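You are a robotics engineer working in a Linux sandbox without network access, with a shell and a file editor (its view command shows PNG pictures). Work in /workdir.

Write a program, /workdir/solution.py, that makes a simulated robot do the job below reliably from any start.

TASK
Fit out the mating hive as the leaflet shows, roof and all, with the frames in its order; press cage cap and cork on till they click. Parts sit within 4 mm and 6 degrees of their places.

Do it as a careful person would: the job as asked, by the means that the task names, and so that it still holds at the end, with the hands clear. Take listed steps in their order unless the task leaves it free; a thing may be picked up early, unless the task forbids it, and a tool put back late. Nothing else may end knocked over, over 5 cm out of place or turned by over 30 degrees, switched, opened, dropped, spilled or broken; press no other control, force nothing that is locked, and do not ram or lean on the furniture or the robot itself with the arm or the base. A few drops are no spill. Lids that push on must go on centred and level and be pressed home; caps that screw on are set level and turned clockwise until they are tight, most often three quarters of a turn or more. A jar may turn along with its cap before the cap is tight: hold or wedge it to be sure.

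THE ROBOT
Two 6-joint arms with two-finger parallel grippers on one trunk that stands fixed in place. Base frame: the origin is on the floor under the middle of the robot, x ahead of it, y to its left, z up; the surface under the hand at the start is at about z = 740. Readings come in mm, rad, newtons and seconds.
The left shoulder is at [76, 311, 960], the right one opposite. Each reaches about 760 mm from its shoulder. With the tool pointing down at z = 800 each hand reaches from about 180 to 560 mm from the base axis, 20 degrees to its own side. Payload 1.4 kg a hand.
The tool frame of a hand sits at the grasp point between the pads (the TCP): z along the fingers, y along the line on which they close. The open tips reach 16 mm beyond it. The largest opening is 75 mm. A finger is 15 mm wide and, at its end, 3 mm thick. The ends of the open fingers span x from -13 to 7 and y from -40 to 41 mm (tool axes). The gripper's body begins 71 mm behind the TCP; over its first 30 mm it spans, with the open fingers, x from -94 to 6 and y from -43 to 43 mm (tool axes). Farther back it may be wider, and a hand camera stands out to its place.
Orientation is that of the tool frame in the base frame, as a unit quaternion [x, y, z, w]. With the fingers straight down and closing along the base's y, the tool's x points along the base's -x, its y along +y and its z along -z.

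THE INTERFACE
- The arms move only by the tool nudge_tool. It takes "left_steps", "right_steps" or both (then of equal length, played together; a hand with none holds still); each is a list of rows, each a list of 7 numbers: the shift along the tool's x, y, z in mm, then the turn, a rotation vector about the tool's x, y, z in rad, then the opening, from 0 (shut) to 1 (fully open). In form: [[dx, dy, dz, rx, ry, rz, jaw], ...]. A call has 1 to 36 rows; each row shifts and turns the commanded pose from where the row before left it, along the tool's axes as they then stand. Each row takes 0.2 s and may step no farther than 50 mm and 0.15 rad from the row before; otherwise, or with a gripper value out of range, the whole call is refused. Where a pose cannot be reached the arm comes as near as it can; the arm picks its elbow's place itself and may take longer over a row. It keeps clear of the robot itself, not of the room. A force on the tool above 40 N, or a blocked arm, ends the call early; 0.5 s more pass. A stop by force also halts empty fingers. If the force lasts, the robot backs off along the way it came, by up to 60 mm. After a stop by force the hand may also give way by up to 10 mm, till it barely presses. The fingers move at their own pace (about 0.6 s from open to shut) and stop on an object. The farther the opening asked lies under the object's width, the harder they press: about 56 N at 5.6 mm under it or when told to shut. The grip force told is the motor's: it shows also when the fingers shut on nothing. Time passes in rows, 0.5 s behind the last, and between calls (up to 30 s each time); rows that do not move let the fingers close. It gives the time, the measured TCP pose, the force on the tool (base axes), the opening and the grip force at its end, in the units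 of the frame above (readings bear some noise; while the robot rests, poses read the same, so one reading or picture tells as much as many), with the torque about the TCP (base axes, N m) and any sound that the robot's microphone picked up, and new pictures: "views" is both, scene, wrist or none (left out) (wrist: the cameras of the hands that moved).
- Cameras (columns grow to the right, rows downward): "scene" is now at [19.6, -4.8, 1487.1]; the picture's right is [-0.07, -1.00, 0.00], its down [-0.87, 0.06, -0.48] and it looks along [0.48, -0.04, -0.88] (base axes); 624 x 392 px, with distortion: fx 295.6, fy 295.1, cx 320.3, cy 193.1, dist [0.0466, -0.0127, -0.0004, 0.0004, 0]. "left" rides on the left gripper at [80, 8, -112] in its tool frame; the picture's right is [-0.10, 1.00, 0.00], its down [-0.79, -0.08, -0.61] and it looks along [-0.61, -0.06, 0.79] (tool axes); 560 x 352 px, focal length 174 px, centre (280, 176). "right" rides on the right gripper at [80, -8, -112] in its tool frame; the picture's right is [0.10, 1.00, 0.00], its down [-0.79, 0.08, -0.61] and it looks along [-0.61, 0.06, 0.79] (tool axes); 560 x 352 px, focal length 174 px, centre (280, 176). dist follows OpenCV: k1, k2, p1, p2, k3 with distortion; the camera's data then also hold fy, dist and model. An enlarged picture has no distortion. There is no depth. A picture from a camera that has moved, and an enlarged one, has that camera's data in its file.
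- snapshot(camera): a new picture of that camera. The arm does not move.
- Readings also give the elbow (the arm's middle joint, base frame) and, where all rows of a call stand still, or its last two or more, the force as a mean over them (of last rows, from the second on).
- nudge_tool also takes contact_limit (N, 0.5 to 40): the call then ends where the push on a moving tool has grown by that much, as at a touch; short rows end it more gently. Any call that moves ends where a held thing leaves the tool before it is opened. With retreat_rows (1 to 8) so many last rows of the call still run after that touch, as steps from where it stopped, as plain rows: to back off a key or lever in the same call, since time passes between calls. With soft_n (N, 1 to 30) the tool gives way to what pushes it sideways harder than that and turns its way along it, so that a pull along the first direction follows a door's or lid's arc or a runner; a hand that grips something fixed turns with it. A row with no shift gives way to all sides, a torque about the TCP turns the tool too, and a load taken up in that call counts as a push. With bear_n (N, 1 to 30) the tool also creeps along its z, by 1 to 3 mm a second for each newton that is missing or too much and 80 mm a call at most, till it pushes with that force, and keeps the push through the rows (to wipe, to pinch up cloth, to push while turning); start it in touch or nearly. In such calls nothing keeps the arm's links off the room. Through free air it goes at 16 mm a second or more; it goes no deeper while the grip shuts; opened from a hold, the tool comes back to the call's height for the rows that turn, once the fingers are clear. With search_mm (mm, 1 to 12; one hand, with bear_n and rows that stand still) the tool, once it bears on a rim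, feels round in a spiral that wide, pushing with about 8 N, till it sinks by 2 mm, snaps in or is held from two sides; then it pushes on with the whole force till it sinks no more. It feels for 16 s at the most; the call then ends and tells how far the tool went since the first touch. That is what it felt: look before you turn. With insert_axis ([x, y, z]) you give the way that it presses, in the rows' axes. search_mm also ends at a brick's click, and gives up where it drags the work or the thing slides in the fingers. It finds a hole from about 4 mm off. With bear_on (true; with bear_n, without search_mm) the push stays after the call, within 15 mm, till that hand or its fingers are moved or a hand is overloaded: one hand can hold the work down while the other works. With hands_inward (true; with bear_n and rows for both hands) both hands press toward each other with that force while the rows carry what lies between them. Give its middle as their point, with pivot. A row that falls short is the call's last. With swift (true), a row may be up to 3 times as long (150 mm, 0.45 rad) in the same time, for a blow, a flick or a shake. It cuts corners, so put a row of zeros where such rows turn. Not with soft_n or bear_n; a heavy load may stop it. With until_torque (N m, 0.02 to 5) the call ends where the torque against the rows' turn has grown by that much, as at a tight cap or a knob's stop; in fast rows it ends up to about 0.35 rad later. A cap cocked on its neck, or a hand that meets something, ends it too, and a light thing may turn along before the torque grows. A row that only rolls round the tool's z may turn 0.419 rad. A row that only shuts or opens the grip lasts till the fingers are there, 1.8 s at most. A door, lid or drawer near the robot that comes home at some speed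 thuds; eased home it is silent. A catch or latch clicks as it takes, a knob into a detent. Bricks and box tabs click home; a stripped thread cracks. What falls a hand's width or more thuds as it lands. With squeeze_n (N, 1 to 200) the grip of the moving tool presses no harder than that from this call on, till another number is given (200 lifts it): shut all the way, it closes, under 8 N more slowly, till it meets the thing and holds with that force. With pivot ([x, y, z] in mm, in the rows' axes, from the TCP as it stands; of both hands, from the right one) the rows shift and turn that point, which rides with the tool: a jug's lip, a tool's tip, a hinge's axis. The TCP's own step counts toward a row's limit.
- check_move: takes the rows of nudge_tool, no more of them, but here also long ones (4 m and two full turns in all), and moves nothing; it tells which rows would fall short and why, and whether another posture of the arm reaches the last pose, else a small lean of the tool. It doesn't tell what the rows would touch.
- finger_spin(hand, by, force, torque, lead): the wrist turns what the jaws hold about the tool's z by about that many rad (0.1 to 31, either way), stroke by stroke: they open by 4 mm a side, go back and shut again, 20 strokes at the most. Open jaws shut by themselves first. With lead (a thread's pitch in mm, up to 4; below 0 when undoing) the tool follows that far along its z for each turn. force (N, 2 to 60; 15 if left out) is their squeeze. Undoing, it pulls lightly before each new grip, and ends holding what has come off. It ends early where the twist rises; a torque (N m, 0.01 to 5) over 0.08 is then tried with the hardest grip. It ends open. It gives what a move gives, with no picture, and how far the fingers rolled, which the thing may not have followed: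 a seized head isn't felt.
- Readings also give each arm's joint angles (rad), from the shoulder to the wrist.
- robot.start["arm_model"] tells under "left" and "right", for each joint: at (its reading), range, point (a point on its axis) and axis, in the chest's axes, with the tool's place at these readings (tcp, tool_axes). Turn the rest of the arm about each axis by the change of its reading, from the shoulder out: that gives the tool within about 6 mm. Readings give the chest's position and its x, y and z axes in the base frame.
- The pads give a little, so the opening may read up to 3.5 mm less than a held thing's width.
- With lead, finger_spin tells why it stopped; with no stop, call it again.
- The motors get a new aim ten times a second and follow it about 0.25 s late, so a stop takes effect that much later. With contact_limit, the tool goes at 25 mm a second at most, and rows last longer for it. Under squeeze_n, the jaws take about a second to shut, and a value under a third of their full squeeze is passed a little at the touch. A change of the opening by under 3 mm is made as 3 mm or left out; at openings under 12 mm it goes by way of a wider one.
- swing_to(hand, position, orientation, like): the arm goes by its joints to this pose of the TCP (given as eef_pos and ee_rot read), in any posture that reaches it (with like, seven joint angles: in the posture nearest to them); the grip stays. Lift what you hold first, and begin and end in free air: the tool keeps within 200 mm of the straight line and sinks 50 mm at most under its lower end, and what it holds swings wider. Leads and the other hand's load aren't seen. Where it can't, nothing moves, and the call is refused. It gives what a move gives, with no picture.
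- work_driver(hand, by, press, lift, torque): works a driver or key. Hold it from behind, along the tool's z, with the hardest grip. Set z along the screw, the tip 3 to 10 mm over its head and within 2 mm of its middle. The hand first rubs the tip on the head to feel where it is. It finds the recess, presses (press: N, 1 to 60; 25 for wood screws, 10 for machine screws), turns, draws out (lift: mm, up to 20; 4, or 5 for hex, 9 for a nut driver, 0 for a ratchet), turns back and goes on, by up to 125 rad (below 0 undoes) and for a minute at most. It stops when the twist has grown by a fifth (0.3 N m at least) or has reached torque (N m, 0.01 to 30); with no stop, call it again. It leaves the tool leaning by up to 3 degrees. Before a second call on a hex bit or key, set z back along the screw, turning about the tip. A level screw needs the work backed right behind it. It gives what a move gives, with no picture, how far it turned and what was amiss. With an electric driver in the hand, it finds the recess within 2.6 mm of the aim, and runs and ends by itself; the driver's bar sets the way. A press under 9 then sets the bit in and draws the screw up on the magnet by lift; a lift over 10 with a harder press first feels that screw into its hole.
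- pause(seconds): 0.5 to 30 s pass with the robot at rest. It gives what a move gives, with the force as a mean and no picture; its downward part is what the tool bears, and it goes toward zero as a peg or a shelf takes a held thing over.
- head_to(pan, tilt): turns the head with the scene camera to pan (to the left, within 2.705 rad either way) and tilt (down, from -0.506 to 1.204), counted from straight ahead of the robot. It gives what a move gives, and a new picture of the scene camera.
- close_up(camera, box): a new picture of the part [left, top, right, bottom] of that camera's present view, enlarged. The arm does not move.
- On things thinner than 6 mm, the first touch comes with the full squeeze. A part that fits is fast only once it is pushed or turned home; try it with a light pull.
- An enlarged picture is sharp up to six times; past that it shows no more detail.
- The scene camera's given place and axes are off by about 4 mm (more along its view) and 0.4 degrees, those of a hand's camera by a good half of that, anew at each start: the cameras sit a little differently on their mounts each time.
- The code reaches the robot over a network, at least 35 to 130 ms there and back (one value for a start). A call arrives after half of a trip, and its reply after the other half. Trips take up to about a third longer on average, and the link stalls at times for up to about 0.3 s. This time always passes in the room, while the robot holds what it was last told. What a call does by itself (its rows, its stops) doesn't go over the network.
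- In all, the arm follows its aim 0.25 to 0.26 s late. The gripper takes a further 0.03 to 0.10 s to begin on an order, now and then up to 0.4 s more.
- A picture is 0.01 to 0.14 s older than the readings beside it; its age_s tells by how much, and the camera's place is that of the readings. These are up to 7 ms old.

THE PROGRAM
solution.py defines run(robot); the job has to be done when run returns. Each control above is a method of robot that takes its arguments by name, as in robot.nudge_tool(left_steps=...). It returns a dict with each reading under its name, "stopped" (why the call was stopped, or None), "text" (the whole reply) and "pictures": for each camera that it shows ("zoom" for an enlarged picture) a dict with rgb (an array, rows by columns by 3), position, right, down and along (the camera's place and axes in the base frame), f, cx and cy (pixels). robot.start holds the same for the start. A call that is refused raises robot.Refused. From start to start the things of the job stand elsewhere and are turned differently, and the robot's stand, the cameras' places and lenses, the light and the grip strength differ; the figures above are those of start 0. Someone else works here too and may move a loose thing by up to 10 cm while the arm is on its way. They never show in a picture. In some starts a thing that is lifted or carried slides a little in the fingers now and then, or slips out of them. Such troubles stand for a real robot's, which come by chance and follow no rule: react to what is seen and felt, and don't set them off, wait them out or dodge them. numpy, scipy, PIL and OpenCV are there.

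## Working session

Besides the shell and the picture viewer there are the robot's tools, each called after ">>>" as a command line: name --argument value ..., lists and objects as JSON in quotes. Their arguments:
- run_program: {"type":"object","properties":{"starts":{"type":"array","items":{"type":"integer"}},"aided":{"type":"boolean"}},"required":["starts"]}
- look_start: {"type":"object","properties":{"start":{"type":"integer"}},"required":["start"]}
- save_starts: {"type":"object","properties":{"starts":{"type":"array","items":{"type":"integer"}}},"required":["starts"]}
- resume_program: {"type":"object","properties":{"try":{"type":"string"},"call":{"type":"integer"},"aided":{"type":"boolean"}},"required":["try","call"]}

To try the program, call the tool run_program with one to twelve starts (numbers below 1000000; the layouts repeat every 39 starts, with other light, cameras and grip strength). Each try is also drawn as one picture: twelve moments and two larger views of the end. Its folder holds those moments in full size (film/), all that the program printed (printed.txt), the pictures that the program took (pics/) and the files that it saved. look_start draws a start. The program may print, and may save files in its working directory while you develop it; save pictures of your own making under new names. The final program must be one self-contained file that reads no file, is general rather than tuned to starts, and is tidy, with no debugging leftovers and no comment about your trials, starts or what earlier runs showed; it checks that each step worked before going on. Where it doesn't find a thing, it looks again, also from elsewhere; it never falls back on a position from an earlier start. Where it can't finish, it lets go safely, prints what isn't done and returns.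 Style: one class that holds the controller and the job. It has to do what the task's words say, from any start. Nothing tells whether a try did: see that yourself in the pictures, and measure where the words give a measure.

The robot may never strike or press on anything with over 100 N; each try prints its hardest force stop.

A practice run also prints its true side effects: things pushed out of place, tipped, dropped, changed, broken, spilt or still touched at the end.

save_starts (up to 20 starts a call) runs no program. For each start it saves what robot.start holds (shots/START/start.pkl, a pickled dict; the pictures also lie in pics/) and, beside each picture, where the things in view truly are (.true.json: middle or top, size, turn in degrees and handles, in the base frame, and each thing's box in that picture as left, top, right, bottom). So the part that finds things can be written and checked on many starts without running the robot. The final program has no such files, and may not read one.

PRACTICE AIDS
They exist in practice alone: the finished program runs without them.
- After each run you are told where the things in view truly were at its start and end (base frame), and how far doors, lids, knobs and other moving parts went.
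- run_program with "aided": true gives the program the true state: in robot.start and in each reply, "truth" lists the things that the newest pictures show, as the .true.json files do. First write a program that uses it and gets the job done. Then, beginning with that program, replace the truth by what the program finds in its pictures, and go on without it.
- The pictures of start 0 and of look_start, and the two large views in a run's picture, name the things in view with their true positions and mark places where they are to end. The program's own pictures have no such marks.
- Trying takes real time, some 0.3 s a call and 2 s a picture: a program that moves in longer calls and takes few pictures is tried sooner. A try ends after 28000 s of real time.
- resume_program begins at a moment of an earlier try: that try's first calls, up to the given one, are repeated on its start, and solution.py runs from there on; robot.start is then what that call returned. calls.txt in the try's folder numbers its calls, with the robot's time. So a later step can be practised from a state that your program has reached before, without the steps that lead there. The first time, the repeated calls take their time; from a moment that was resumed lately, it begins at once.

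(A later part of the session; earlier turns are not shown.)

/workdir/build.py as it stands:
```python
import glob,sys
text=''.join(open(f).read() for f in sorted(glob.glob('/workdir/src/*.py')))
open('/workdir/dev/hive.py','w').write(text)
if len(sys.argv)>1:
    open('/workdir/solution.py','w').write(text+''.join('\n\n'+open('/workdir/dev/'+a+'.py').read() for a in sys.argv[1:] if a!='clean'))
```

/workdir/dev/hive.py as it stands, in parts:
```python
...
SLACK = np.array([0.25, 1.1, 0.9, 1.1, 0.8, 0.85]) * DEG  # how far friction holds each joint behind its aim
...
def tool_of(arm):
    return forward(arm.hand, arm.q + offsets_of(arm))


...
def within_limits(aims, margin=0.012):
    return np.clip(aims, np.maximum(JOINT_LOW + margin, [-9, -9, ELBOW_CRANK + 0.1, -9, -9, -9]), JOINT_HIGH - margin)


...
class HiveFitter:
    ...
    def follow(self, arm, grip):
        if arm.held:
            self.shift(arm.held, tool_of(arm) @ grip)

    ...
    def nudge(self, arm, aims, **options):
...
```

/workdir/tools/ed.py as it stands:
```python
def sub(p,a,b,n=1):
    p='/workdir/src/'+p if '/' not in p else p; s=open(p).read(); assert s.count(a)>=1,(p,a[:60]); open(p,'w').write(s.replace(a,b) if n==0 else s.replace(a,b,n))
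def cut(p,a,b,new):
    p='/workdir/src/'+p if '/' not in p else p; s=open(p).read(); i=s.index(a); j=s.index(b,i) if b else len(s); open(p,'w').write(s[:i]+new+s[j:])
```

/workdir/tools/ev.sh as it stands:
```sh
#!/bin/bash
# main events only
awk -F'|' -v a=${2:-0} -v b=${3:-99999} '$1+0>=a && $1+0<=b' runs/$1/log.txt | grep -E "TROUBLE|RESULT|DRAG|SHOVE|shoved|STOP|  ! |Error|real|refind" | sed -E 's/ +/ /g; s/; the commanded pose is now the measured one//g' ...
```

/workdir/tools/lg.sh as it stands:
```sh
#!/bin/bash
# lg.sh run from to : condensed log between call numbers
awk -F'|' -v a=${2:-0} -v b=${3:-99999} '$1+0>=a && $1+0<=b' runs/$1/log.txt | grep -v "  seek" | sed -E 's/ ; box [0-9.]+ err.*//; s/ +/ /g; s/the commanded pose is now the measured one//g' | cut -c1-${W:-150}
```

View /tmp/m.png

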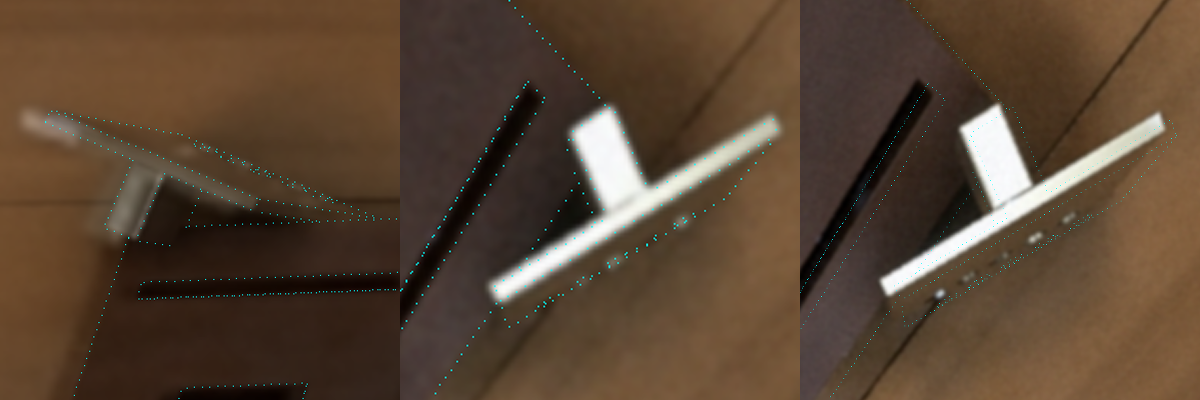

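```bash
cd /workdir/tools; export OMP_NUM_THREADS=1; (QUIET=1 timeout 400 python3 mock.py 5 2>&1 | tail -8 | cut -c1-200) ; cd ..; python3 build.py hooks full; cp -r src dev/src_v12
```

```text
    ~~~~~~~~~~^^^^^^^^^^^^^^^^^^^^^^^^^^^^^^^^^^^^^^^^^^^^
  File "/workdir/dev/hive.py", line 1990, in nudge
    reply = self.order("nudge_tool", **{arm.hand + "_steps": rows[first:first + 36]}, **options)
  File "/workdir/dev/hive.py", line 1965, in order
    except self.robot.Refused as refusal:
           ^^^^^^^^^^^^^^^^^^
AttributeError: type object 'Fake' has no attribute 'Refused'
```

```bash
cd /workdir/tools; export OMP_NUM_THREADS=1; cat mock.py; (QUIET=1 timeout 400 python3 mock.py 5 2>&1 | tail -32 | cut -c1-200)
```

```text
"planning-only run of the whole job with ideal arms"
from data import *
import traceback
START=pickle.load(open('/workdir/shots/0/start.pkl','rb'))
GROUNDS=pickle.load(open('/workdir/dev/grounds.pkl','rb'))
HEAD=pickle.load(open(sorted(glob.glob('/workdir/runs/027_start7/state*.pkl'),key=len)[-1],'rb'))['head']
def where(): return '<'.join('%s:%d'%(f.name,f.lineno) for f in traceback.extract_stack()[-3:-5:-1])
class Fake: start=START
class Mock(HiveFitter):
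    def __init__(s,k,verbose=False):
        W=layouts()[k]
        super().__init__(Fake); s.things=W; s.ground=GROUNDS[k]; s.head=HEAD
        for a in s.arms.values(): a.q=a.aim=solve(a.hand,PARKING[a.hand])[0]; a.parked=True
        s.ev=[]; s.k=k; s.v=verbose; s.rows=0; s.nl=0; s.width=0; s.target=None
    def say(s,t):
        s.ev.append(t)
        if s.v: print('  ',t,flush=True)
    def survey(s): return True
    def forget(s,t): pass
    def relax(s,arm): pass
    def drive(s,arm,path,speed,loads=None):
        P=paced(arm.hand,np.r_[[arm.q],path],speed); s.rows+=len(P)+4; T=forward(arm.hand,P)
        balls=np.concatenate([carry_balls(T,hand_balls(arm.hand,arm.opening)),arm_balls(arm.hand,P)[:,3:]],1)
        for o in s.obstacles(arm.held,s.target):
            g=gaps(balls,[o]).min()
            if g<-.5: s.say('HIT(%s %.0f %s)'%(o.name,g,where()))
        if over_table(balls).min()<-2: s.say('HIT(table %.0f %s)'%(over_table(balls).min(),where()))
        arm.q=arm.aim=P[-1]; arm.parked=False; arm.opening=arm.jaw if arm.jaw else arm.opening
        s.follow(arm,arm.grip)
    def settle(s,arm,goal,point,weights,within,tries=5):
        q,r=solve(arm.hand,goal)
        if r<0: s.say('UNREACH')
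        arm.q=q; s.rows+=10
        if arm.held: arm.held.at=tool_of(arm)@arm.grip
    def set_jaws(s,arm,o): arm.jaw=min(o,75); arm.opening=arm.jaw or s.width-1; s.rows+=5
    def press(s,*a): s.heard='snap'; s.rows+=20
    def look(s,arm,*a,**k): s.nl+=1; return Record(borne={n:(1,100) for n in s.things},views=[])
    def pinch(s,thing,move): s.width=move.width; s.target=thing; return super().pinch(thing,move)
    def drag(s,thing,route): s.say('drag(%s)'%thing.name[:5]); super().drag(thing,route)
    def shove(s,thing,st): s.say('%s(%s,%s%.0f,%.0f)'%('rake' if st.raking else 'shove',thing.name[:5],st.hand[0],np.linalg.norm((st.way[-1]-st.way[0])[:3,3]),diff(thing.at,st.poses[-1])[5])); super().shove(thing,st)
    def sweep(s,arm,thing,st,way):
        s.target=thing
        if not arm.held: arm.opening=0
        else: s.say('sweep(%s %s)'%(arm.hand[0],(arm.grip@inverse(RAKE_GRIP))[2,2].round(2)))
        super().sweep(arm,thing,st,way)
    def move_to_stop(s,thing,m): s.say('stop(%s,%s%.0f)'%(thing.name[:5],m.hand[0],m.cost)); super().move_to_stop(thing,m)
    def insert(s,arm,part,way,gates,engaged):
        s.say('%s:%s%.0f'%(part.name[:3],arm.hand[0],arm.origin.cost)); super().insert(arm,part,way,gates,engaged); s.eng=engaged
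    def show(s,arm,near,base):
        super().show(arm,near,base)
        if s.v: print('      show %.2f -> %.2f'%(s.stereo(arm,near),s.stereo(arm,tool_of(arm))))
    def slide(s,th,b,staying):
        if s.v: print('     slide',th.name,[t.name for t in staying],th.at[:2,3].round(),'->',b.route[-1][:2,3].round(),round(heading(b.route[-1])/DEG),len(b.route),[t.name for t in b.blockers],flush=True)
        return super().slide(th,b,staying)
    def edge_away(s,arm): s.say('EDGE'); return super().edge_away(arm)
    def look_over(s,parts): return True
    def unblock(s,thing,goals,moves,staying):
        t=time.time(); n=len(s.ev); r=super().unblock(thing,goals,moves,staying)
        if moves and r: s.ev.insert(n,'<%s%.0f>'%(thing.name[:3],price(moves)))
        return r
    def feed(s,arm,at,point,lag=0): s.glide(arm,[at@inverse(arm.grip)],5); return 0
    def inspect(s,part,arm=None):
        th=s.things[part.name]; seat=s.things[part.base].at@part.seat
        if part.name!='guard' or s.eng:
            c=seat@likenesses(part.kind); th.at=c[np.linalg.norm(turn_of(c@inverse(th.at)),axis=1).argmin()]
        return s.sits_right(part)
    def persist(s,action):
        for _ in range(40):
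            try:
                if action(): return True
            except RuntimeError as e: s.say('FAIL(%s)'%e); raise StopIteration
        s.say('FAIL(loop)')
def failed(k):
    m=Mock(k,True)
    for n,(kind,at,base) in pickle.load(open('/tmp/f/%d.pkl'%k,'rb')).items(): m.things[n].at,m.things[n].base=at,base
    return m
def fromrun(run,n,v=True):
    m=Mock(0,v); fs=sorted(glob.glob('/workdir/runs/%s/state*.pkl'%run),key=lambda f:int(f.split('state')[-1][:-4]))
    f=[f for f in fs if int(f.split('state')[-1][:-4])<=n][-1]; S=pickle.load(open(f,'rb'))
    m.things={n:Record(**{**vars(body(k,at,n)),'base':b}) for n,(k,at,b) in S['things'].items()}; m.ground=S['ground']; m.clicked=S['clicked']
    return m
if __name__=='__main__':
    import io,contextlib
    for k in map(int,sys.argv[1:]):
        t=time.time(); m=Mock(k,not os.environ.get('QUIET'))
        try:
            with contextlib.redirect_stdout(sys.stdout if m.v else io.StringIO()): m.run()
        except StopIteration: pass
        except Exception: m.say(traceback.format_exc())
        if any('FAIL' in e for e in m.ev):
            from top import top
            os.makedirs('/tmp/f',exist_ok=True); pickle.dump({n:(t.kind,t.at,t.base) for n,t in m.things.items()},open('/tmp/f/%d.pkl'%k,'wb'))
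            cv2.imwrite('/tmp/f/%d.png'%k,top(m.things.values(),k=.42,title='%d %s'%(k,m.ev[-1][:60])))
        print(k,'%.0fs sim%.0f looks%d'%(time.time()-t,m.rows*.2,m.nl),' '.join(m.ev),flush=True)
       ~~~~~~~~~~~~~^^^^^^^^^^^^^^^^^^^^^^^^^^^^^^^^^^^^^^^^^^^^^^^^^^^^^^^
  File "/workdir/dev/hive.py", line 2815, in move_box
    if self.clear_away(thing, berth + kept_clear, staying and [*staying, self.things["box"]]):
       ~~~~~~~~~~~~~~~^^^^^^^^^^^^^^^^^^^^^^^^^^^^^^^^^^^^^^^^^^^^^^^^^^^^^^^^^^^^^^^^^^^^^^^
  File "/workdir/dev/hive.py", line 2694, in clear_away
    if self.unblock(thing, stops, moves, staying):
       ~~~~~~~~~~~~^^^^^^^^^^^^^^^^^^^^^^^^^^^^^^
  File "/workdir/tools/mock.py", line 58, in unblock
    t=time.time(); n=len(s.ev); r=super().unblock(thing,goals,moves,staying)
                                  ~~~~~~~~~~~~~~~^^^^^^^^^^^^^^^^^^^^^^^^^^^
  File "/workdir/dev/hive.py", line 2726, in unblock
    self.shove(thing, found[0])
    ~~~~~~~~~~^^^^^^^^^^^^^^^^^
  File "/workdir/tools/mock.py", line 40, in shove
    def shove(s,thing,st): s.say('%s(%s,%s%.0f,%.0f)'%('rake' if st.raking else 'shove',thing.name[:5],st.hand[0],np.linalg.norm((st.way[-1]-st.way[0])[:3,3]),diff(thing.at,st.poses[-1])[5])); super()
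                                                                                                                                                                                                 ~~~~~~~
  File "/workdir/dev/hive.py", line 2626, in shove
    self.sweep(arm, thing, stroke, moves[0].join[:0:-1])
    ~~~~~~~~~~^^^^^^^^^^^^^^^^^^^^^^^^^^^^^^^^^^^^^^^^^^
  File "/workdir/tools/mock.py", line 45, in sweep
    super().sweep(arm,thing,st,way)
    ~~~~~~~~~~~~~^^^^^^^^^^^^^^^^^^
  File "/workdir/dev/hive.py", line 2599, in sweep
    self.nudge(arm, np.linspace(arm.aim, mend.aim, 3)[1:])
    ~~~~~~~~~~^^^^^^^^^^^^^^^^^^^^^^^^^^^^^^^^^^^^^^^^^^^^
  File "/workdir/dev/hive.py", line 1990, in nudge
    reply = self.order("nudge_tool", **{arm.hand + "_steps": rows[first:first + 36]}, **options)
  File "/workdir/dev/hive.py", line 1965, in order
    except self.robot.Refused as refusal:
           ^^^^^^^^^^^^^^^^^^
AttributeError: type object 'Fake' has no attribute 'Refused'
```

```bash
cd /workdir/tools; export OMP_NUM_THREADS=1; python3 - <<'EOF'
from ed import *
sub('/workdir/tools/mock.py','''    def set_jaws(s''','''    def nudge(s,arm,aims,**k):
        arm.aim=within_limits(aims[-1]); arm.q=arm.q.clip(arm.aim-SLACK,arm.aim+SLACK); s.rows+=5; s.follow(arm,arm.grip)
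        if os.environ.get('TRACE'): print('   tip',tool_of(arm)[:3,3].round(1))
    def set_jaws(s''')
EOF
(TRACE=1 timeout 100 python3 mock.py 5 2>&1 | head -40 | cut -c1-200)
```

```text
   stop(cage,l4)
   stop(feede,l3)
   stop(feede,l6)
```

```bash
cd /workdir/tools; export OMP_NUM_THREADS=1; (TRACE=1 timeout 300 python3 -u mock.py 5 2>&1 | head -40 | cut -c1-200)
```

```text
   stop(cage,l4)
   stop(feede,l3)
   stop(feede,l6)
     slide rack ['guard'] [410. 253.] -> [390. 273.] -87 2 []
   drag(rack)
   rake(guard,l60,30)
   sweep(l 0.98)
   tip [495.4 291.8 832.9]
   tip [493.3 278.3 832.3]
   tip [490.  267.3 832.9]
   tip [487.5 255.5 832.9]
   tip [485.6 243.7 832.7]
   tip [486.4 234.9 833.8]
   tip [486.4 235.6 833.4]
   shove(guard,l80,29)
   tip [540.  285.6 762.4]
   tip [539.3 272.7 762.3]
   tip [536.6 261.  762.4]
   tip [535.4 249.  762.4]
   tip [534.7 236.9 762.4]
   tip [531.9 225.2 762.4]
   tip [530.4 213.2 762.4]
   tip [530.2 210.2 762.6]
   tip [530.  209.5 762.6]
   drag(box)
   drag(box)
   stop(float,l3)
   stop(landi,l12)
   stop(landi,l3)
      show 0.27 -> 0.72
   lan:l17
   stop(guard,l8)
      show 0.00 -> 0.81
   gua:l16
   gua:r6
   fou:l9
   bro:l9
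   sec:l10
   hon:l9
   fee:l10
```

>>> run_program --starts '[183,185,186,188,189,190,192,193]' --aided true

```text
start 183: the program ran to its end; ended at 1203 s after 800 calls; force stops 0; side effects: mh float is still touched; picture: runs/036_start183/film.png
truly, at the start (base frame, mm): hive box middle [627.0, 30.0, 807.0], turned -174.0 degrees; landing board middle [706.0, 215.0, 753.0], turned -5.0 degrees; mouse guard middle [639.0, 472.0, 745.0], turned 91.0 degrees; foundation frame middle [420.0, 350.0, 797.0], turned -91.0 degrees; brood frame middle [419.0, 270.0, 797.0], turned -91.0 degrees; brood frame middle [421.0, 390.0, 797.0], turned -91.0 degrees; honey frame middle [420.0, 310.0, 797.0], turned -91.0 degrees; frame feeder middle [418.0, 215.0, 797.0], turned -91.0 degrees; feeder float middle [407.0, 80.0, 782.0], turned -29.0 degrees; crown board middle [465.0, -389.0, 755.0], turned -86.0 degrees; queen cage middle [554.0, 220.0, 776.0], turned 162.0 degrees; hive roof middle [667.0, -228.0, 773.0], turned -90.0 degrees; cage cap middle [442.0, -40.0, 746.0], turned 79.0 degrees; feed cork middle [362.0, -210.0, 752.0], turned 78.0 degrees; frame rack middle [420.0, 300.0, 787.0], turned -91.0 degrees
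truly, at the end (base frame, mm): hive box middle [463.0, -52.0, 807.0], turned -125.0 degrees; landing board middle [401.0, -8.0, 759.0], turned -125.0 degrees; mouse guard middle [389.0, -1.0, 794.0], turned -125.0 degrees; foundation frame middle [512.0, 11.0, 824.0], turned -125.0 degrees; brood frame middle [473.0, -46.0, 824.0], turned -125.0 degrees; brood frame middle [492.0, -18.0, 824.0], turned -126.0 degrees; honey frame middle [451.0, -74.0, 824.0], turned -125.0 degrees; frame feeder middle [424.0, -114.0, 824.0], turned -125.0 degrees; feeder float middle [621.0, -373.0, 819.0], turned 175.0 degrees; crown board middle [465.0, -389.0, 755.0], turned -86.0 degrees; queen cage middle [554.0, 220.0, 776.0], turned 162.0 degrees; hive roof middle [646.0, -152.0, 773.0], turned -109.0 degrees; cage cap middle [470.0, 502.0, 746.0], turned -25.0 degrees; feed cork middle [362.0, -210.0, 752.0], turned 78.0 degrees; frame rack middle [420.0, 300.0, 787.0], turned -91.0 degrees
Trouble: the right arm doesn't reach.
Trouble: the right arm doesn't reach.
Trouble: the right arm doesn't reach.
Trouble: the right arm doesn't reach.
Trouble: the right arm doesn't reach.
Trouble: the right arm doesn't reach.
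Trouble: the right arm doesn't reach.
Trouble: the right arm doesn't reach.
Trouble: the right arm doesn't reach.
Trouble: the right arm doesn't reach.
Trouble: the right arm doesn't reach.
Not fitted: float, crown board, cage, cork, cap, roof.

start 185: the program ran to its end; ended at 1312 s after 1011 calls; force stops 0; side effects: none; picture: runs/036_start185/film.png
truly, at the start (base frame, mm): hive box middle [434.0, -48.0, 807.0], turned -90.0 degrees; landing board middle [582.0, 79.0, 753.0], turned 94.0 degrees; mouse guard middle [739.0, 319.0, 745.0], turned -93.0 degrees; foundation frame middle [399.0, 285.0, 797.0], turned -103.0 degrees; brood frame middle [381.0, 207.0, 797.0], turned -103.0 degrees; brood frame middle [408.0, 324.0, 797.0], turned -103.0 degrees; honey frame middle [390.0, 246.0, 797.0], turned -103.0 degrees; frame feeder middle [368.0, 153.0, 797.0], turned -103.0 degrees; feeder float middle [278.0, -96.0, 782.0], turned 151.0 degrees; crown board middle [320.0, -463.0, 755.0], turned 93.0 degrees; queen cage middle [297.0, 412.0, 776.0], turned -44.0 degrees; hive roof middle [534.0, -331.0, 773.0], turned -82.0 degrees; feed cork middle [332.0, -273.0, 752.0], turned 49.0 degrees; frame rack middle [387.0, 236.0, 787.0], turned -103.0 degrees; parts block middle [550.0, 310.0, 752.0], turned -90.0 degrees
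truly, at the end (base frame, mm): hive box middle [359.0, 16.0, 807.0], turned -7.0 degrees; landing board middle [351.0, -59.0, 759.0], turned -7.0 degrees; mouse guard middle [348.0, -73.0, 794.0], turned -7.0 degrees; brood frame middle [349.0, 22.0, 824.0], turned 173.0 degrees; frame feeder middle [434.0, 11.0, 824.0], turned 173.0 degrees; crown board middle [358.0, 21.0, 890.0], turned -7.0 degrees; queen cage middle [327.0, -13.0, 861.0], turned -7.0 degrees; hive roof middle [360.0, 21.0, 900.0], turned -7.0 degrees; feed cork middle [436.0, 50.0, 885.0], turned 11.0 degrees
Trouble: the landing board isn't where it was.
Trouble: the right arm was stopped in row 5 (right hand): the held thing left the tool; the commanded pose is now the measured one.
The hive is fitted out.

start 186: the program ran to its end; ended at 1381 s after 1026 calls; force stops 0; side effects: none; picture: runs/036_start186/film.png
truly, at the start (base frame, mm): hive box middle [543.0, 36.0, 807.0], turned 16.0 degrees; landing board middle [612.0, 228.0, 753.0], turned -81.0 degrees; mouse guard middle [720.0, 292.0, 745.0], turned 118.0 degrees; foundation frame middle [412.0, 388.0, 797.0], turned -76.0 degrees; brood frame middle [431.0, 311.0, 797.0], turned -76.0 degrees; brood frame middle [402.0, 427.0, 797.0], turned -76.0 degrees; honey frame middle [422.0, 349.0, 797.0], turned -76.0 degrees; frame feeder middle [445.0, 257.0, 797.0], turned -76.0 degrees; feeder float middle [370.0, -146.0, 782.0], turned -78.0 degrees; crown board middle [390.0, -355.0, 755.0], turned -89.0 degrees; hive roof middle [633.0, -265.0, 773.0], turned -91.0 degrees; cage cap middle [378.0, -67.0, 746.0], turned -166.0 degrees; feed cork middle [342.0, -2.0, 752.0], turned 107.0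 degrees; frame rack middle [424.0, 340.0, 787.0], turned -76.0 degrees; parts block middle [600.0, 360.0, 752.0], turned -90.0 degrees
truly, at the end (base frame, mm): hive box middle [423.0, 88.0, 807.0], turned 18.0 degrees; landing board middle [447.0, 16.0, 759.0], turned 18.0 degrees; mouse guard middle [451.0, 3.0, 794.0], turned 18.0 degrees; crown board middle [422.0, 92.0, 890.0], turned 18.0 degrees; queen cage middle [407.0, 48.0, 861.0], turned -162.0 degrees; hive roof middle [423.0, 94.0, 900.0], turned -162.0 degrees; cage cap middle [407.0, 48.0, 896.0], turned 180.0 degrees; feed cork middle [480.0, 152.0, 885.0], turned -125.0 degrees; frame rack middle [424.0, 340.0, 787.0], turned -76.0 degrees
Trouble: the cork isn't where it was.
The hive is fitted out.

start 188: the program ran to its end; ended at 1313 s after 948 calls; force stops 0; side effects: none; picture: runs/036_start188/film.png
truly, at the start (base frame, mm): hive box middle [342.0, -104.0, 807.0], turned 177.0 degrees; landing board middle [472.0, 98.0, 753.0], turned 40.0 degrees; mouse guard middle [410.0, 421.0, 745.0], turned 108.0 degrees; foundation frame middle [272.0, 325.0, 797.0], turned -90.0 degrees; brood frame middle [273.0, 245.0, 797.0], turned -90.0 degrees; brood frame middle [272.0, 365.0, 797.0], turned -90.0 degrees; honey frame middle [273.0, 285.0, 797.0], turned -90.0 degrees; frame feeder middle [273.0, 190.0, 797.0], turned -90.0 degrees; feeder float middle [564.0, -176.0, 782.0], turned -145.0 degrees; crown board middle [296.0, -359.0, 755.0], turned -89.0 degrees; queen cage middle [651.0, 209.0, 776.0], turned 148.0 degrees; hive roof middle [579.0, -446.0, 773.0], turned 20.0 degrees; cage cap middle [488.0, -236.0, 746.0], turned 131.0 degrees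; feed cork middle [362.0, 93.0, 752.0], turned 5.0 degrees; frame rack middle [273.0, 275.0, 787.0], turned -90.0 degrees; parts block middle [500.0, 310.0, 752.0], turned -90.0 degrees
truly, at the end (base frame, mm): hive box middle [382.0, 0.0, 807.0], turned 164.0 degrees; landing board middle [404.0, 72.0, 759.0], turned 164.0 degrees; mouse guard middle [408.0, 85.0, 794.0], turned 164.0 degrees; hive roof middle [382.0, -5.0, 900.0], turned -16.0 degrees; frame rack middle [273.0, 275.0, 787.0], turned -90.0 degrees
Trouble: the box isn't where it was.
The hive is fitted out.

start 189: the program ran to its end; ended at 2154 s after 1806 calls; force stops 0; side effects: none; picture: runs/036_start189/film.png
truly, at the start (base frame, mm): hive box middle [445.0, -66.0, 807.0], turned -165.0 degrees; landing board middle [564.0, 159.0, 753.0], turned -164.0 degrees; mouse guard middle [620.0, 257.0, 745.0], turned -151.0 degrees; foundation frame middle [306.0, 333.0, 797.0], turned -74.0 degrees; brood frame middle [328.0, 256.0, 797.0], turned -74.0 degrees; brood frame middle [295.0, 371.0, 797.0], turned -74.0 degrees; honey frame middle [317.0, 294.0, 797.0], turned -74.0 degrees; frame feeder middle [344.0, 203.0, 797.0], turned -74.0 degrees; feeder float middle [239.0, 15.0, 782.0], turned 86.0 degrees; crown board middle [271.0, -410.0, 755.0], turned -90.0 degrees; queen cage middle [607.0, 369.0, 776.0], turned 121.0 degrees; hive roof middle [498.0, -377.0, 773.0], turned -92.0 degrees; cage cap middle [255.0, -193.0, 746.0], turned -100.0 degrees; feed cork middle [237.0, -59.0, 752.0], turned 165.0 degrees; frame rack middle [320.0, 285.0, 787.0], turned -74.0 degrees; parts block middle [525.0, 283.0, 752.0], turned -89.0 degrees
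truly, at the end (base frame, mm): hive box middle [388.0, 30.0, 807.0], turned 28.0 degrees; landing board middle [424.0, -38.0, 759.0], turned 29.0 degrees; mouse guard middle [429.0, -50.0, 794.0], turned 28.0 degrees; foundation frame middle [378.0, 28.0, 824.0], turned -152.0 degrees; brood frame middle [345.0, 12.0, 824.0], turned -152.0 degrees; brood frame middle [315.0, -5.0, 824.0], turned -152.0 degrees; honey frame middle [408.0, 45.0, 824.0], turned -152.0 degrees; frame feeder middle [451.0, 68.0, 824.0], turned -152.0 degrees; crown board middle [409.0, 28.0, 890.0], turned 34.0 degrees; queen cage middle [605.0, 396.0, 777.0], turned 122.0 degrees; hive roof middle [498.0, -377.0, 773.0], turned -92.0 degrees; cage cap middle [255.0, -193.0, 746.0], turned -100.0 degrees; feed cork middle [237.0, -59.0, 752.0], turned 165.0 degrees; frame rack middle [320.0, 285.0, 787.0], turned -74.0 degrees
Trouble: the cage doesn't go in.
Trouble: the cage doesn't go in.
Trouble: the cage doesn't go in.
Trouble: the cage doesn't go in.
Trouble: the cage doesn't go in.
Trouble: the cage doesn't go in.
Trouble: the cage doesn't go in.
Trouble: the cage doesn't go in.
Not fitted: cage, cork, cap, roof.

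start 190: the program ran to its end; ended at 2021 s after 1463 calls; force stops 0; side effects: none; picture: runs/036_start190/film.png
truly, at the start (base frame, mm): hive box middle [451.0, -108.0, 807.0], turned -90.0 degrees; landing board middle [533.0, 109.0, 753.0], turned 100.0 degrees; mouse guard middle [643.0, 315.0, 745.0], turned 156.0 degrees; foundation frame middle [366.0, 269.0, 797.0], turned -93.0 degrees; brood frame middle [362.0, 189.0, 797.0], turned -93.0 degrees; brood frame middle [368.0, 309.0, 797.0], turned -93.0 degrees; honey frame middle [364.0, 229.0, 797.0], turned -93.0 degrees; frame feeder middle [359.0, 134.0, 797.0], turned -93.0 degrees; feeder float middle [329.0, -86.0, 782.0], turned -2.0 degrees; crown board middle [334.0, -437.0, 755.0], turned -95.0 degrees; queen cage middle [251.0, 95.0, 776.0], turned 18.0 degrees; hive roof middle [566.0, -414.0, 773.0], turned -91.0 degrees; cage cap middle [282.0, -156.0, 746.0], turned -114.0 degrees; feed cork middle [298.0, 15.0, 752.0], turned -19.0 degrees; frame rack middle [363.0, 219.0, 787.0], turned -93.0 degrees; parts block middle [551.0, 316.0, 752.0], turned -106.0 degrees
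truly, at the end (base frame, mm): hive box middle [380.0, -138.0, 807.0], turned -152.0 degrees; landing board middle [345.0, -71.0, 759.0], turned -152.0 degrees; mouse guard middle [338.0, -59.0, 794.0], turned -152.0 degrees; brood frame middle [390.0, -137.0, 824.0], turned 28.0 degrees; frame feeder middle [317.0, -175.0, 824.0], turned 28.0 degrees; crown board middle [381.0, -141.0, 890.0], turned -152.0 degrees; queen cage middle [387.0, -95.0, 861.0], turned -151.0 degrees; hive roof middle [381.0, -141.0, 900.0], turned 28.0 degrees
Trouble: the right arm doesn't reach.
The hive is fitted out.

start 192: the program ran to its end; ended at 2307 s after 1588 calls; force stops 1, the hardest at 43 N; side effects: none; picture: runs/036_start192/film.png
truly, at the start (base frame, mm): hive box middle [487.0, -81.0, 807.0], turned -87.0 degrees; landing board middle [657.0, -27.0, 753.0], turned 163.0 degrees; mouse guard middle [700.0, 215.0, 745.0], turned -126.0 degrees; foundation frame middle [424.0, 242.0, 797.0], turned -95.0 degrees; brood frame middle [416.0, 163.0, 797.0], turned -95.0 degrees; brood frame middle [428.0, 282.0, 797.0], turned -95.0 degrees; honey frame middle [420.0, 202.0, 797.0], turned -95.0 degrees; frame feeder middle [483.0, 414.0, 787.0], turned -113.0 degrees; feeder float middle [342.0, -68.0, 782.0], turned -10.0 degrees; crown board middle [374.0, -400.0, 755.0], turned -87.0 degrees; queen cage middle [638.0, 138.0, 776.0], turned 12.0 degrees; hive roof middle [624.0, -398.0, 773.0], turned -86.0 degrees; feed cork middle [338.0, -187.0, 752.0], turned 72.0 degrees; frame rack middle [419.0, 192.0, 787.0], turned -95.0 degrees; parts block middle [600.0, 260.0, 752.0], turned -90.0 degrees
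truly, at the end (base frame, mm): hive box middle [457.0, -200.0, 807.0], turned -132.0 degrees; landing board middle [400.0, -149.0, 759.0], turned -132.0 degrees; mouse guard middle [390.0, -141.0, 794.0], turned -132.0 degrees; foundation frame middle [514.0, -144.0, 824.0], turned -132.0 degrees; brood frame middle [468.0, -197.0, 824.0], turned -132.0 degrees; brood frame middle [490.0, -169.0, 824.0], turned -132.0 degrees; honey frame middle [443.0, -222.0, 824.0], turned -132.0 degrees; frame feeder middle [412.0, -258.0, 824.0], turned -132.0 degrees; feeder float middle [356.0, 9.0, 782.0], turned -89.0 degrees; crown board middle [385.0, -455.0, 755.0], turned -102.0 degrees; queen cage middle [638.0, 138.0, 776.0], turned 12.0 degrees; hive roof middle [625.0, -428.0, 773.0], turned -78.0 degrees; feed cork middle [431.0, -605.0, 752.0], turned 163.0 degrees
Trouble: the float is gone.
Trouble: the left arm was stopped in row 2 (left hand): the force on the tool passed its limit at 43 N (the readings are from after the stop); the commanded pose is now the measured one.
Trouble: the float is gone.
Trouble: the float doesn't go in.
Trouble: the float doesn't go in.
Trouble: the float doesn't go in.
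Trouble: the float doesn't go in.
Trouble: the float doesn't go in.
Trouble: the float doesn't go in.
Not fitted: float, crown board, cage, cork, cap, roof.

start 193: the program ran to its end; ended at 1298 s after 957 calls; force stops 0; side effects: none; picture: runs/036_start193/film.png
truly, at the start (base frame, mm): hive box middle [514.0, -51.0, 807.0], turned 174.0 degrees; landing board middle [560.0, 224.0, 753.0], turned -94.0 degrees; mouse guard middle [464.0, 136.0, 745.0], turned 174.0 degrees; foundation frame middle [370.0, 350.0, 797.0], turned -90.0 degrees; brood frame middle [370.0, 270.0, 797.0], turned -90.0 degrees; brood frame middle [370.0, 390.0, 797.0], turned -90.0 degrees; honey frame middle [370.0, 310.0, 797.0], turned -90.0 degrees; frame feeder middle [334.0, 483.0, 787.0], turned -102.0 degrees; feeder float middle [305.0, 59.0, 782.0], turned 113.0 degrees; crown board middle [335.0, -310.0, 755.0], turned -91.0 degrees; queen cage middle [572.0, 106.0, 776.0], turned -137.0 degrees; hive roof middle [555.0, -358.0, 773.0], turned 103.0 degrees; cage cap middle [307.0, 141.0, 746.0], turned 40.0 degrees; feed cork middle [303.0, -37.0, 752.0], turned -88.0 degrees; frame rack middle [370.0, 300.0, 787.0], turned -90.0 degrees; parts block middle [550.0, 360.0, 752.0], turned -90.0 degrees
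truly, at the end (base frame, mm): hive box middle [368.0, 45.0, 807.0], turned 14.0 degrees; landing board middle [385.0, -29.0, 759.0], turned 14.0 degrees; mouse guard middle [390.0, -42.0, 794.0], turned 14.0 degrees; frame feeder middle [437.0, 67.0, 824.0], turned -166.0 degrees; feeder float middle [439.0, 69.0, 823.0], turned 14.0 degrees; crown board middle [366.0, 48.0, 890.0], turned 14.0 degrees; queen cage middle [347.0, 6.0, 861.0], turned -166.0 degrees; hive roof middle [366.0, 49.0, 900.0], turned -166.0 degrees; feed cork middle [429.0, 102.0, 885.0], turned -78.0 degrees; frame rack middle [370.0, 300.0, 787.0], turned -90.0 degrees
The hive is fitted out.
```

```bash
cd /workdir; for s in 183 189 192; do echo "== $s"; W=120 tools/ev.sh 036_start$s | tail -42; done
```

```text
== 183
19|46 SHOVE guard left rake [-83 4 0] [-34]
51|124 refind guard 0.71 [13 19 0 0 0 0] err[-0.8 -1 1.1] tilt 60/60
65|147 shoved [-68 18 0] [-35]
65|147 STOP cap [470 500 740]
92|200 DRAG box [-160 -80 0 0 0 48]
107|239 STOP float [410 500 740]
131|282 SHOVE landing board left [11 18 0] [-14]
145|326 refind landing board 0.49 [0 0 0 0 0 0] err[-0.8 -3.5 0]
145|326 shoved [10 22 0] [-20]
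145|326 STOP landing board [570 600 740]
176|368 refind landing board 0.44 [0 0 0 0 0 0] err[0.4 0.6 0]
220|444 RESULT landing board True [-0.4 -1.6 0] [0 0 0.9]
220|444 SHOVE guard left [-25 34 0] [-47]
237|467 refind guard 0.60 [24 2 0 0 0 0] err[0.1 0.7 1.1] tilt 60/60
237|467 shoved [-8 34 0] [-50]
237|467 STOP guard [537 585 744]
330|599 RESULT guard False [-1 -5.4 28.9] [14.1 6.1 0.5]
358|644 RESULT guard True [1 -0.8 0] [0 0 0.5]
414|711 RESULT foundation frame True [-0.6 -1 0] [0 0 -0.1]
459|765 RESULT brood frame True [0.2 -0.2 0] [0 0 -0.5]
512|825 RESULT second brood frame True [-0.8 0.6 0] [0 0 -0.3]
632|956 RESULT honey frame True [-0.9 -0.9 0] [0 0 -0.6]
702|1032 RESULT feeder True [-0.6 0.3 0] [0 0 -0.1]
702|1032 SHOVE roof right [-9 69 0] [-14]
722|1084 refind roof 0.51 [3 18 0 0 0 0] err[-1 -2 0]
722|1084 shoved [3 71 0] [-8]
722|1084 SHOVE roof right rake [-44 -2 0] [-22]
722|1084 STOP float [390 120 740]
747|1129 shoved [0 0 0] [0]
747|1129 SHOVE roof right rake [-44 -2 0] [-22]
790|1192 TROUBLE the right arm doesn't reach
800|1202 real 1228 cpu 187
== 189
27|82 STOP float [470 460 740]
51|132 DRAG box [-80 120 0 0 0 -168]
68|180 DRAG box [-80 100 0 0 0 -60]
83|217 STOP landing board [550 440 740]
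111|265 DRAG box [100 0 0 0 0 108]
126|305 DRAG box [-80 20 0 0 0 -108]
142|338 STOP landing board [370 -160 740]
176|389 STOP landing board [330 -220 740]
251|495 RESULT landing board True [-0.3 0 0] [0 0 0.3]
251|495 SHOVE guard left [-7 -73 0] [-15]
271|538 shoved [-10 -78 0] [-22]
271|538 STOP guard [325 493 744]
345|637 RESULT guard True [-0.8 -0.8 0] [0 0 0]
411|705 RESULT foundation frame True [-0.4 -1 0] [0 0 -0.1]
454|752 RESULT brood frame True [0.3 -0.1 0] [0 0 0]
564|857 RESULT second brood frame True [0.1 -0.6 0] [0 0 0]
614|913 RESULT honey frame True [0.1 -0.1 0] [0 0 0]
673|972 RESULT feeder True [0.1 -0.1 0] [0 0 0]
747|1047 RESULT float True [-0.7 0.2 0] [0 0 0]
749|1053 RESULT foundation frame True [0.2 -0.9 0] [0 0 -0.2]
750|1053 RESULT brood frame True [0.9 0 0] [0 0 -0.1]
751|1053 RESULT second brood frame True [0.3 -0.4 0] [0 0 -0.1]
752|1053 RESULT honey frame True [0.5 -0.2 0] [0 0 0]
753|1053 RESULT feeder True [0.4 0 0] [0 0 0.4]
790|1098 RESULT crown board False [-2.1 -1.3 0] [0 0 0.3]
844|1151 RESULT crown board True [-1.4 0.1 0] [0 0 -0.1]
931|1238 TROUBLE the cage doesn't go in
955|1264 refind cork 0.51 [0 0 0 0 0 3] err[1.6 -1 0]
1052|1360 TROUBLE the cage doesn't go in
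1078|1388 refind cork 0.52 [0 1 0 0 0 1] err[1.5 -1.1 0]
1192|1501 TROUBLE the cage doesn't go in
1216|1529 refind cork 0.51 [0 1 0 0 0 -1] err[1.6 -1.1 0]
1304|1619 TROUBLE the cage doesn't go in
1329|1646 refind cork 0.50 [0 0 0 0 0 1] err[1.6 -1.3 0]
1425|1742 TROUBLE the cage doesn't go in
1451|1771 refind cork 0.48 [0 0 0 0 0 0] err[1.7 -1.2 0]
1576|1895 TROUBLE the cage doesn't go in
1603|1926 refind cork 0.48 [0 1 0 0 0 2] err[1.5 -1.2 0]
1685|2014 TROUBLE the cage doesn't go in
1710|2042 refind cork 0.48 [0 1 0 0 0 0] err[1.6 -1.1 0]
1789|2126 TROUBLE the cage doesn't go in
1806|2154 real 2213 cpu 239
== 192
25|63 SHOVE landing board right rake [-6 -89 0] [-12]
74|161 shoved [-19 -84 0] [1]
74|161 SHOVE cap right rake [14 -14 0] [-99]
94|220 refind cap 0.00 [0 0 0 0 0 0] rel[51.3 -17.6 -0.5] TRUE[55.1 129.8 0.5] y-40
107|235 refind cap 0.00 [0 0 0 0 0 0] rel[51.4 -23.4 -0.5] TRUE[43 135.5 0.5] y-37
122|261 shoved [-3 5 0] [-2]
122|261 SHOVE roof right rake [-8 -37 0] [15]
175|367 refind float 0.29 [0 0 0 0 0 0] rel[51 -34.1 -0.5] TRUE[-47.8 -124.2 0.5] y90
175|367 shoved [2 -28 0] [9]
175|367 SHOVE cap right rake [-22 -48 0] [-7]
179|388 refind float 0.13 [0 0 0 0 0 0] rel[51 -34.1 -0.5] TRUE[-47.8 -124.2 0.5] y90
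179|388 TROUBLE the float is gone
191|400 refind box 0.51 [-33 -53 0 0 0 -10] err[-2 0.6 0.5]
194|412 SHOVE landing board left rake [-13 -14 0] [-8]
241|490 shoved [-10 -12 0] [-7]
241|490 STOP cork [430 -600 740]
271|552 STOP float [370 400 740]
299|604 DRAG box [-40 0 0 0 0 -48]
318|641 STOP landing board [350 -600 740]
348|692 STOP landing board [310 -660 740]
416|790 RESULT landing board True [-0.4 0 0] [0 0 0.1]
469|860 RESULT guard True [0 -1.1 0] [0 0 -0.1]
516|914 RESULT foundation frame True [-0.8 0.8 0] [0 0 -0.5]
565|971 RESULT brood frame True [-0.2 -1.2 0] [0 0 0]
639|1050 RESULT second brood frame True [-1.1 1.9 0] [0 0 -0.1]
681|1100 RESULT honey frame True [-0.1 -0.4 0] [0 0 0]
742|1165 RESULT feeder True [0.4 1 0] [0 0 0.2]
791|1224 ! nudge_tool stopped in row 2 (left hand): the force on the tool passed its limit at 43 N (the readings are fro
792|1225 TROUBLE the left arm was stopped in row 2 (left hand): the force on the tool passed its limit at 43 N (the read
810|1252 refind float 0.09 [0 0 0 0 0 0] err[-2.1 10.8 16] tilt 121/0
822|1263 refind crown board 0.63 [10 -56 0 0 0 -15] err[-1.8 -1.3 0]
850|1450 STOP float [470 400 740]
879|1508 STOP float [370 20 740]
986|1638 TROUBLE the float doesn't go in
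1110|1774 TROUBLE the float doesn't go in
1199|1875 TROUBLE the float doesn't go in
1339|2029 TROUBLE the float doesn't go in
1458|2158 TROUBLE the float doesn't go in
1572|2283 TROUBLE the float doesn't go in
1588|2307 real 2510 cpu 561
```

```bash
cd /workdir; W=170 tools/lg.sh 036_start183 747 800; echo; W=200 tools/lg.sh 036_start189 753 935
```

```text
747|1129 look l [1.5 0.8 -0.1] 0.48 float 0.56 err[-1.1 -1.1 0]
747|1129 shoved [0 0 0] [0]
747|1129 SHOVE roof right rake [-44 -2 0] [-22]
747|1129 PINCH float right cost 7.6 open [37 37] tool [0 0 79] z [4 0 -9] at [390 123 782]
750|1141 look r [-0.9 0 -1.3] 0.58 float 0.63 err[-1.9 -0.8 0]
753|1145 settle 2.7>1.9/2
754|1145 look r [-3.9 2.3 -0.1] 0.49 float 0.60 err[-2.9 -1 0]
756|1148 settle 3.4>1.1/2
758|1150 settle 2.4>1.1/1
763|1156 settle 4.1>2.0/3
764|1157 opening 10.5
769|1168 look r [-0.7 2.5 0.1] grip[0 3 0 1 0 -2] 0.62 st0.39 float 0.39 err[4.9 -1.4 -3.8] tilt 62/60 ; roof 0.69 err[-0.6 -1.4 0]
773|1174 settle 2.7>2.2/3
790|1192 look r [-1.7 -0.3 1.5] grip[-1 14 -4 11 0 7] 0.65 st0.37 float 0.43 err[1.3 -3.3 0.8] tilt 58/57 ; roof 0.70 err[0.4 -2.3 0]
790|1192 TROUBLE the right arm doesn't reach
800|1202 real 1228 cpu 187

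753|1053 head 0.67 feede 0.82 rel[0 0.4 -0.5] TRUE[74.6 -0.3 37.5] y-179
753|1053 RESULT feeder True [0.4 0 0] [0 0 0.4]
753|1053 PINCH crown board right cost 5.8 open [37 37] tool [-2 0 28] z [0 -2 -10] at [269 -410 755]
755|1060 look r [0.2 6.4 -3.9] 0.59 crown 0.59 err[-1.8 -3.2 0]
757|1062 settle 4.5>0.8/1
758|1062 look r [1.3 0.4 -0.1] 0.53 crown 0.53 err[-1.8 -5.4 0]
759|1064 settle 2.6>1.5/1
761|1066 settle 3.7>1.4/1
765|1071 settle 3.1>0.5/2
766|1073 opening 11.5
770|1082 look r [7.2 -7.7 2.8] grip[-2 0 2 0 0 0] 0.65 st0.19 crown 0.64 rel[0.5 -0.4 -0.2] tilt 1/1 TRUE[6.7 -11.7 158.5] y0
774|1086 look r [-2 -0.2 -0.4] grip[0 0 0 0 0 0] 0.66 st0.21 crown 0.62 rel[0.1 -2 -0.5] tilt 1/1 TRUE[-1.2 0.4 137.5] y1
778|1090 settle 3.4>1.1/4
780|1090 look r [1.4 -1.2 1.3] grip[0 0 0 0 0 0] 0.65 st0.21 crown 0.61 rel[-0.4 -0.9 -0.1] TRUE[1 0.5 143.5] y0
783|1094 feed 2.8 [1.8 0.7 2.7 0.1 0 -0.1] [0 1 2]
783|1094 press [0 0 0 0 0 0] [0 1 2] 
785|1094 look r [-0.2 -0.1 0.5] grip[0 0 0 0 0 0] 0.66 st0.21 crown 0.61 rel[-3.2 -2.2 0.2] TRUE[2.3 1 136.5] y0
790|1098 look r [0 -1.4 0.4] 0.68 crown 0.64 rel[-4.4 -2.3 -0.5] TRUE[2.3 1 135.5] y0
790|1098 RESULT crown board False [-2.1 -1.3 0] [0 0 0.3]
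790|1098 PINCH crown board left cost 1.5 open [37 37] tool [-2 0 28] z [2 1 -10] at [383 49 890]
793|1110 look l [-1 -0.3 -0.4] 0.62 crown 0.69 rel[-3.5 -1.7 -0.5] TRUE[2.3 1 135.5] y0
795|1112 look l [-1.2 -2.2 0.5] 0.59 crown 0.53 rel[-4.4 -2.3 -0.5] TRUE[2.3 1 135.5] y0
796|1113 settle 3.0>1.1/1
798|1115 settle 2.2>0.7/1
801|1119 settle 2.2>0.5/1
802|1120 opening 11.5
804|1122 settle 4.2>1.4/1
806|1122 look l [-1.6 -0.3 0.1] grip[-1 0 -1 0 0 0] 0.62 st0.19 crown 0.64 rel[-6.1 -0.2 1.3] TRUE[4 2.5 139.5] y0
811|1128 settle 3.6>3.8/5
813|1128 look l [0.1 0.3 0.8] grip[0 0 0 0 0 0] 0.64 st0.19 crown 0.63 rel[-1.3 -0.2 1.3] tilt 1/0 TRUE[7.5 -2.2 143.5] y0
818|1133 settle 7.0>1.2/5
820|1133 look l [0.5 0.4 -0.3] grip[0 0 0 0 0 0] 0.63 st0.20 crown 0.63 rel[-3.3 0.4 0.6] TRUE[1 0.5 139.5] y1
823|1136 settle 2.8>1.1/3
825|1138 feed 3.2 [0.2 -0.5 3.2 0.3 0.3 0.1] [-4 1 2]
825|1138 press [0 0 0 0 0 0] [-4 1 2] 
827|1138 look l [-0.8 -0.8 -0.5] grip[0 0 0 0 0 0] 0.63 st0.20 crown 0.63 rel[-3.7 -1 0.7] TRUE[2.5 -1.2 135.5] y1
832|1143 settle 2.8>1.4/5
834|1143 look l [0 0.8 0.5] grip[0 0 0 0 0 0] 0.62 st0.20 crown 0.63 rel[-9.3 -1.6 0.9] TRUE[5.4 3 142.5] y1
835|1145 settle 4.6>0.9/1
837|1145 look l [0.5 -1 0.6] grip[0 0 0 0 0 0] 0.63 st0.19 crown 0.62 rel[-10.1 -2.8 1.4] tilt 1/0 TRUE[8.6 0.5 138.5] y0
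839|1147 settle 2.9>1.1/2
844|1151 look l [-0.3 1.2 -2] 0.66 crown 0.67 rel[-10.4 -1.4 -0.5] TRUE[9 1.4 135.5] y0
844|1151 RESULT crown board True [-1.4 0.1 0] [0 0 -0.1]
844|1151 PINCH cage left cost 5.8 open [44 44] tool [0 4 71] z [3 2 -9] at [613 367 776]
846|1156 look l [-3.8 2.2 -1] 0.65 cage 0.62 err[5.5 -1.8 0.5]
848|1157 look l [-0.4 1 -0.8] 0.63 cage 0.63 err[6.5 -3.3 0.5]
852|1161 settle 2.9>5.0/4
856|1167 opening 17.4
857|1169 show
860|1175 look l [-0.7 -4.4 4.5] grip[-4 1 -5 0 3 0] 0.69 st0.35 cage 0.56 rel[-9.5 -0.9 0.1] tilt 20/19 TRUE[-13.9 31.8 215] y-5 ; crown 0.70 rel[-10.9 -1.1 -0.5] TRUE[9 1.4 135.5] y0
863|1178 look l [-0.4 -2.1 0.1] grip[0 1 0 1 0 0] 0.58 st0.16 cage 0.45 rel[-10.4 -1 0.8] tilt 1/1 TRUE[-18.3 -34.8 171] y1 ; crown 0.67 rel[-10.7 -1 -0.5] TRUE[9 1.4 135.5] y0
866|1182 settle 2.8>1.7/1
868|1182 look l [-0.4 -0.6 0.7] grip[1 0 0 0 -1 0] 0.56 st0.14 cage 0.55 rel[-11.5 -1.5 1.1] tilt 1/1 TRUE[-19.6 -35.3 146] y1 ; crown 0.59 rel[-10.8 -1 -0.5] TRUE[9 1.4 135.5] y0
870|1184 settle 2.1>0.8/2
872|1184 look l [0.1 -0.1 0.3] grip[0 0 0 0 0 0] 0.57 st0.14 cage 0.55 rel[-10.7 -1.1 1.4] TRUE[-18.7 -35.7 146] y0 ; crown 0.59 rel[-10.5 -0.9 -0.5] TRUE[9 1.4 135.5] y0
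877|1191 feed 37.9 [-0.5 0.3 37.9 -1.2 -1.1 0.6] [1 2 21]
880|1194 settle 4.1>1.8/1
882|1194 look l [0.6 -1.4 0.3] grip[0 -2 0 -2 0 0] 0.55 st0.13 cage 0.52 rel[-9.3 -1 -0.2] tilt 1/0 TRUE[-20.6 -32.7 148] y1 ; crown 0.57 rel[-10 -0.5 -0.5] TRUE[9 1.4 135.5] y0
887|1200 settle 1.5>0.6/5
889|1200 look l [-0.5 0.6 1.1] grip[0 2 0 1 0 0] 0.56 st0.13 cage 0.54 rel[-10.5 -0.3 1.1] tilt 1/2 TRUE[-19.2 -34.4 149] y1 ; crown 0.58 rel[-9.9 -0.4 -0.5] TRUE[9 1.4 135.5] y0
894|1206 feed 39.5 [1.2 -1.1 39.4 -1.8 -1.5 1.1] [1 2 21]
898|1211 settle 4.1>1.1/2
900|1211 look l [0.4 -0.5 1] grip[0 0 0 0 0 0] 0.57 st0.11 cage 0.57 rel[-10.1 -1.4 0.6] tilt 2/2 TRUE[-17.7 -36.1 149] y2 ; crown 0.57 rel[-10.4 -1.2 -0.5] TRUE[9.4 2.4 135.5] y0
905|1216 settle 1.7>1.5/5
907|1216 look l [0.2 -0.5 -1.4] grip[0 -2 1 -2 0 0] 0.55 st0.11 cage 0.54 rel[-9.7 -1.8 -0.3] tilt 2/1 TRUE[-17.9 -33.8 146] y-1 ; crown 0.55 rel[-10.3 -1.3 -0.5] TRUE[9.4 2.4 135.5] y0
910|1219 settle 2.3>0.9/3
912|1219 look l [-0.3 -0.3 0.4] grip[0 1 -1 1 0 0] 0.56 st0.11 cage 0.54 rel[-10 -1.5 0.2] tilt 2/2 TRUE[-18.7 -35.7 148] y1 ; crown 0.57 rel[-10.2 -1.4 -0.5] TRUE[9.4 2.4 135.5] y0
913|1221 settle 1.3>0.9/1
919|1228 feed 38.9 [-0.8 0.3 38.9 -1.5 -1.2 1] [1 2 21]
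923|1230 look l [0.5 0.5 0.7] grip[0 0 0 0 0 0] 0.56 st0.11 cage 0.54 rel[-9.9 -1.9 1] tilt 1/2 TRUE[-18.4 -32.5 148] y2 ; crown 0.57 rel[-9.8 -2 -0.5] TRUE[9.8 3.3 135.5] y0
924|1232 settle 2.1>0.8/1
926|1232 look l [0 -0.1 0.7] grip[0 0 0 0 0 0] 0.56 st0.11 cage 0.55 rel[-10.1 -1.8 1] tilt 1/2 TRUE[-17.1 -32 148] y2 ; crown 0.56 rel[-9.9 -2.1 -0.5] TRUE[9.8 3.3 135.5] y0
931|1238 feed 39.5 [0 -1.5 39.5 -1.6 -1.5 0.5] [1 2 22]
931|1238 TROUBLE the cage doesn't go in
935|1247 look l [-4.7 1.6 -5.4] grip[0 0 0 0 0 0] 0.61 cage 0.61 err[4.7 -1.7 2] tilt 2/1
```

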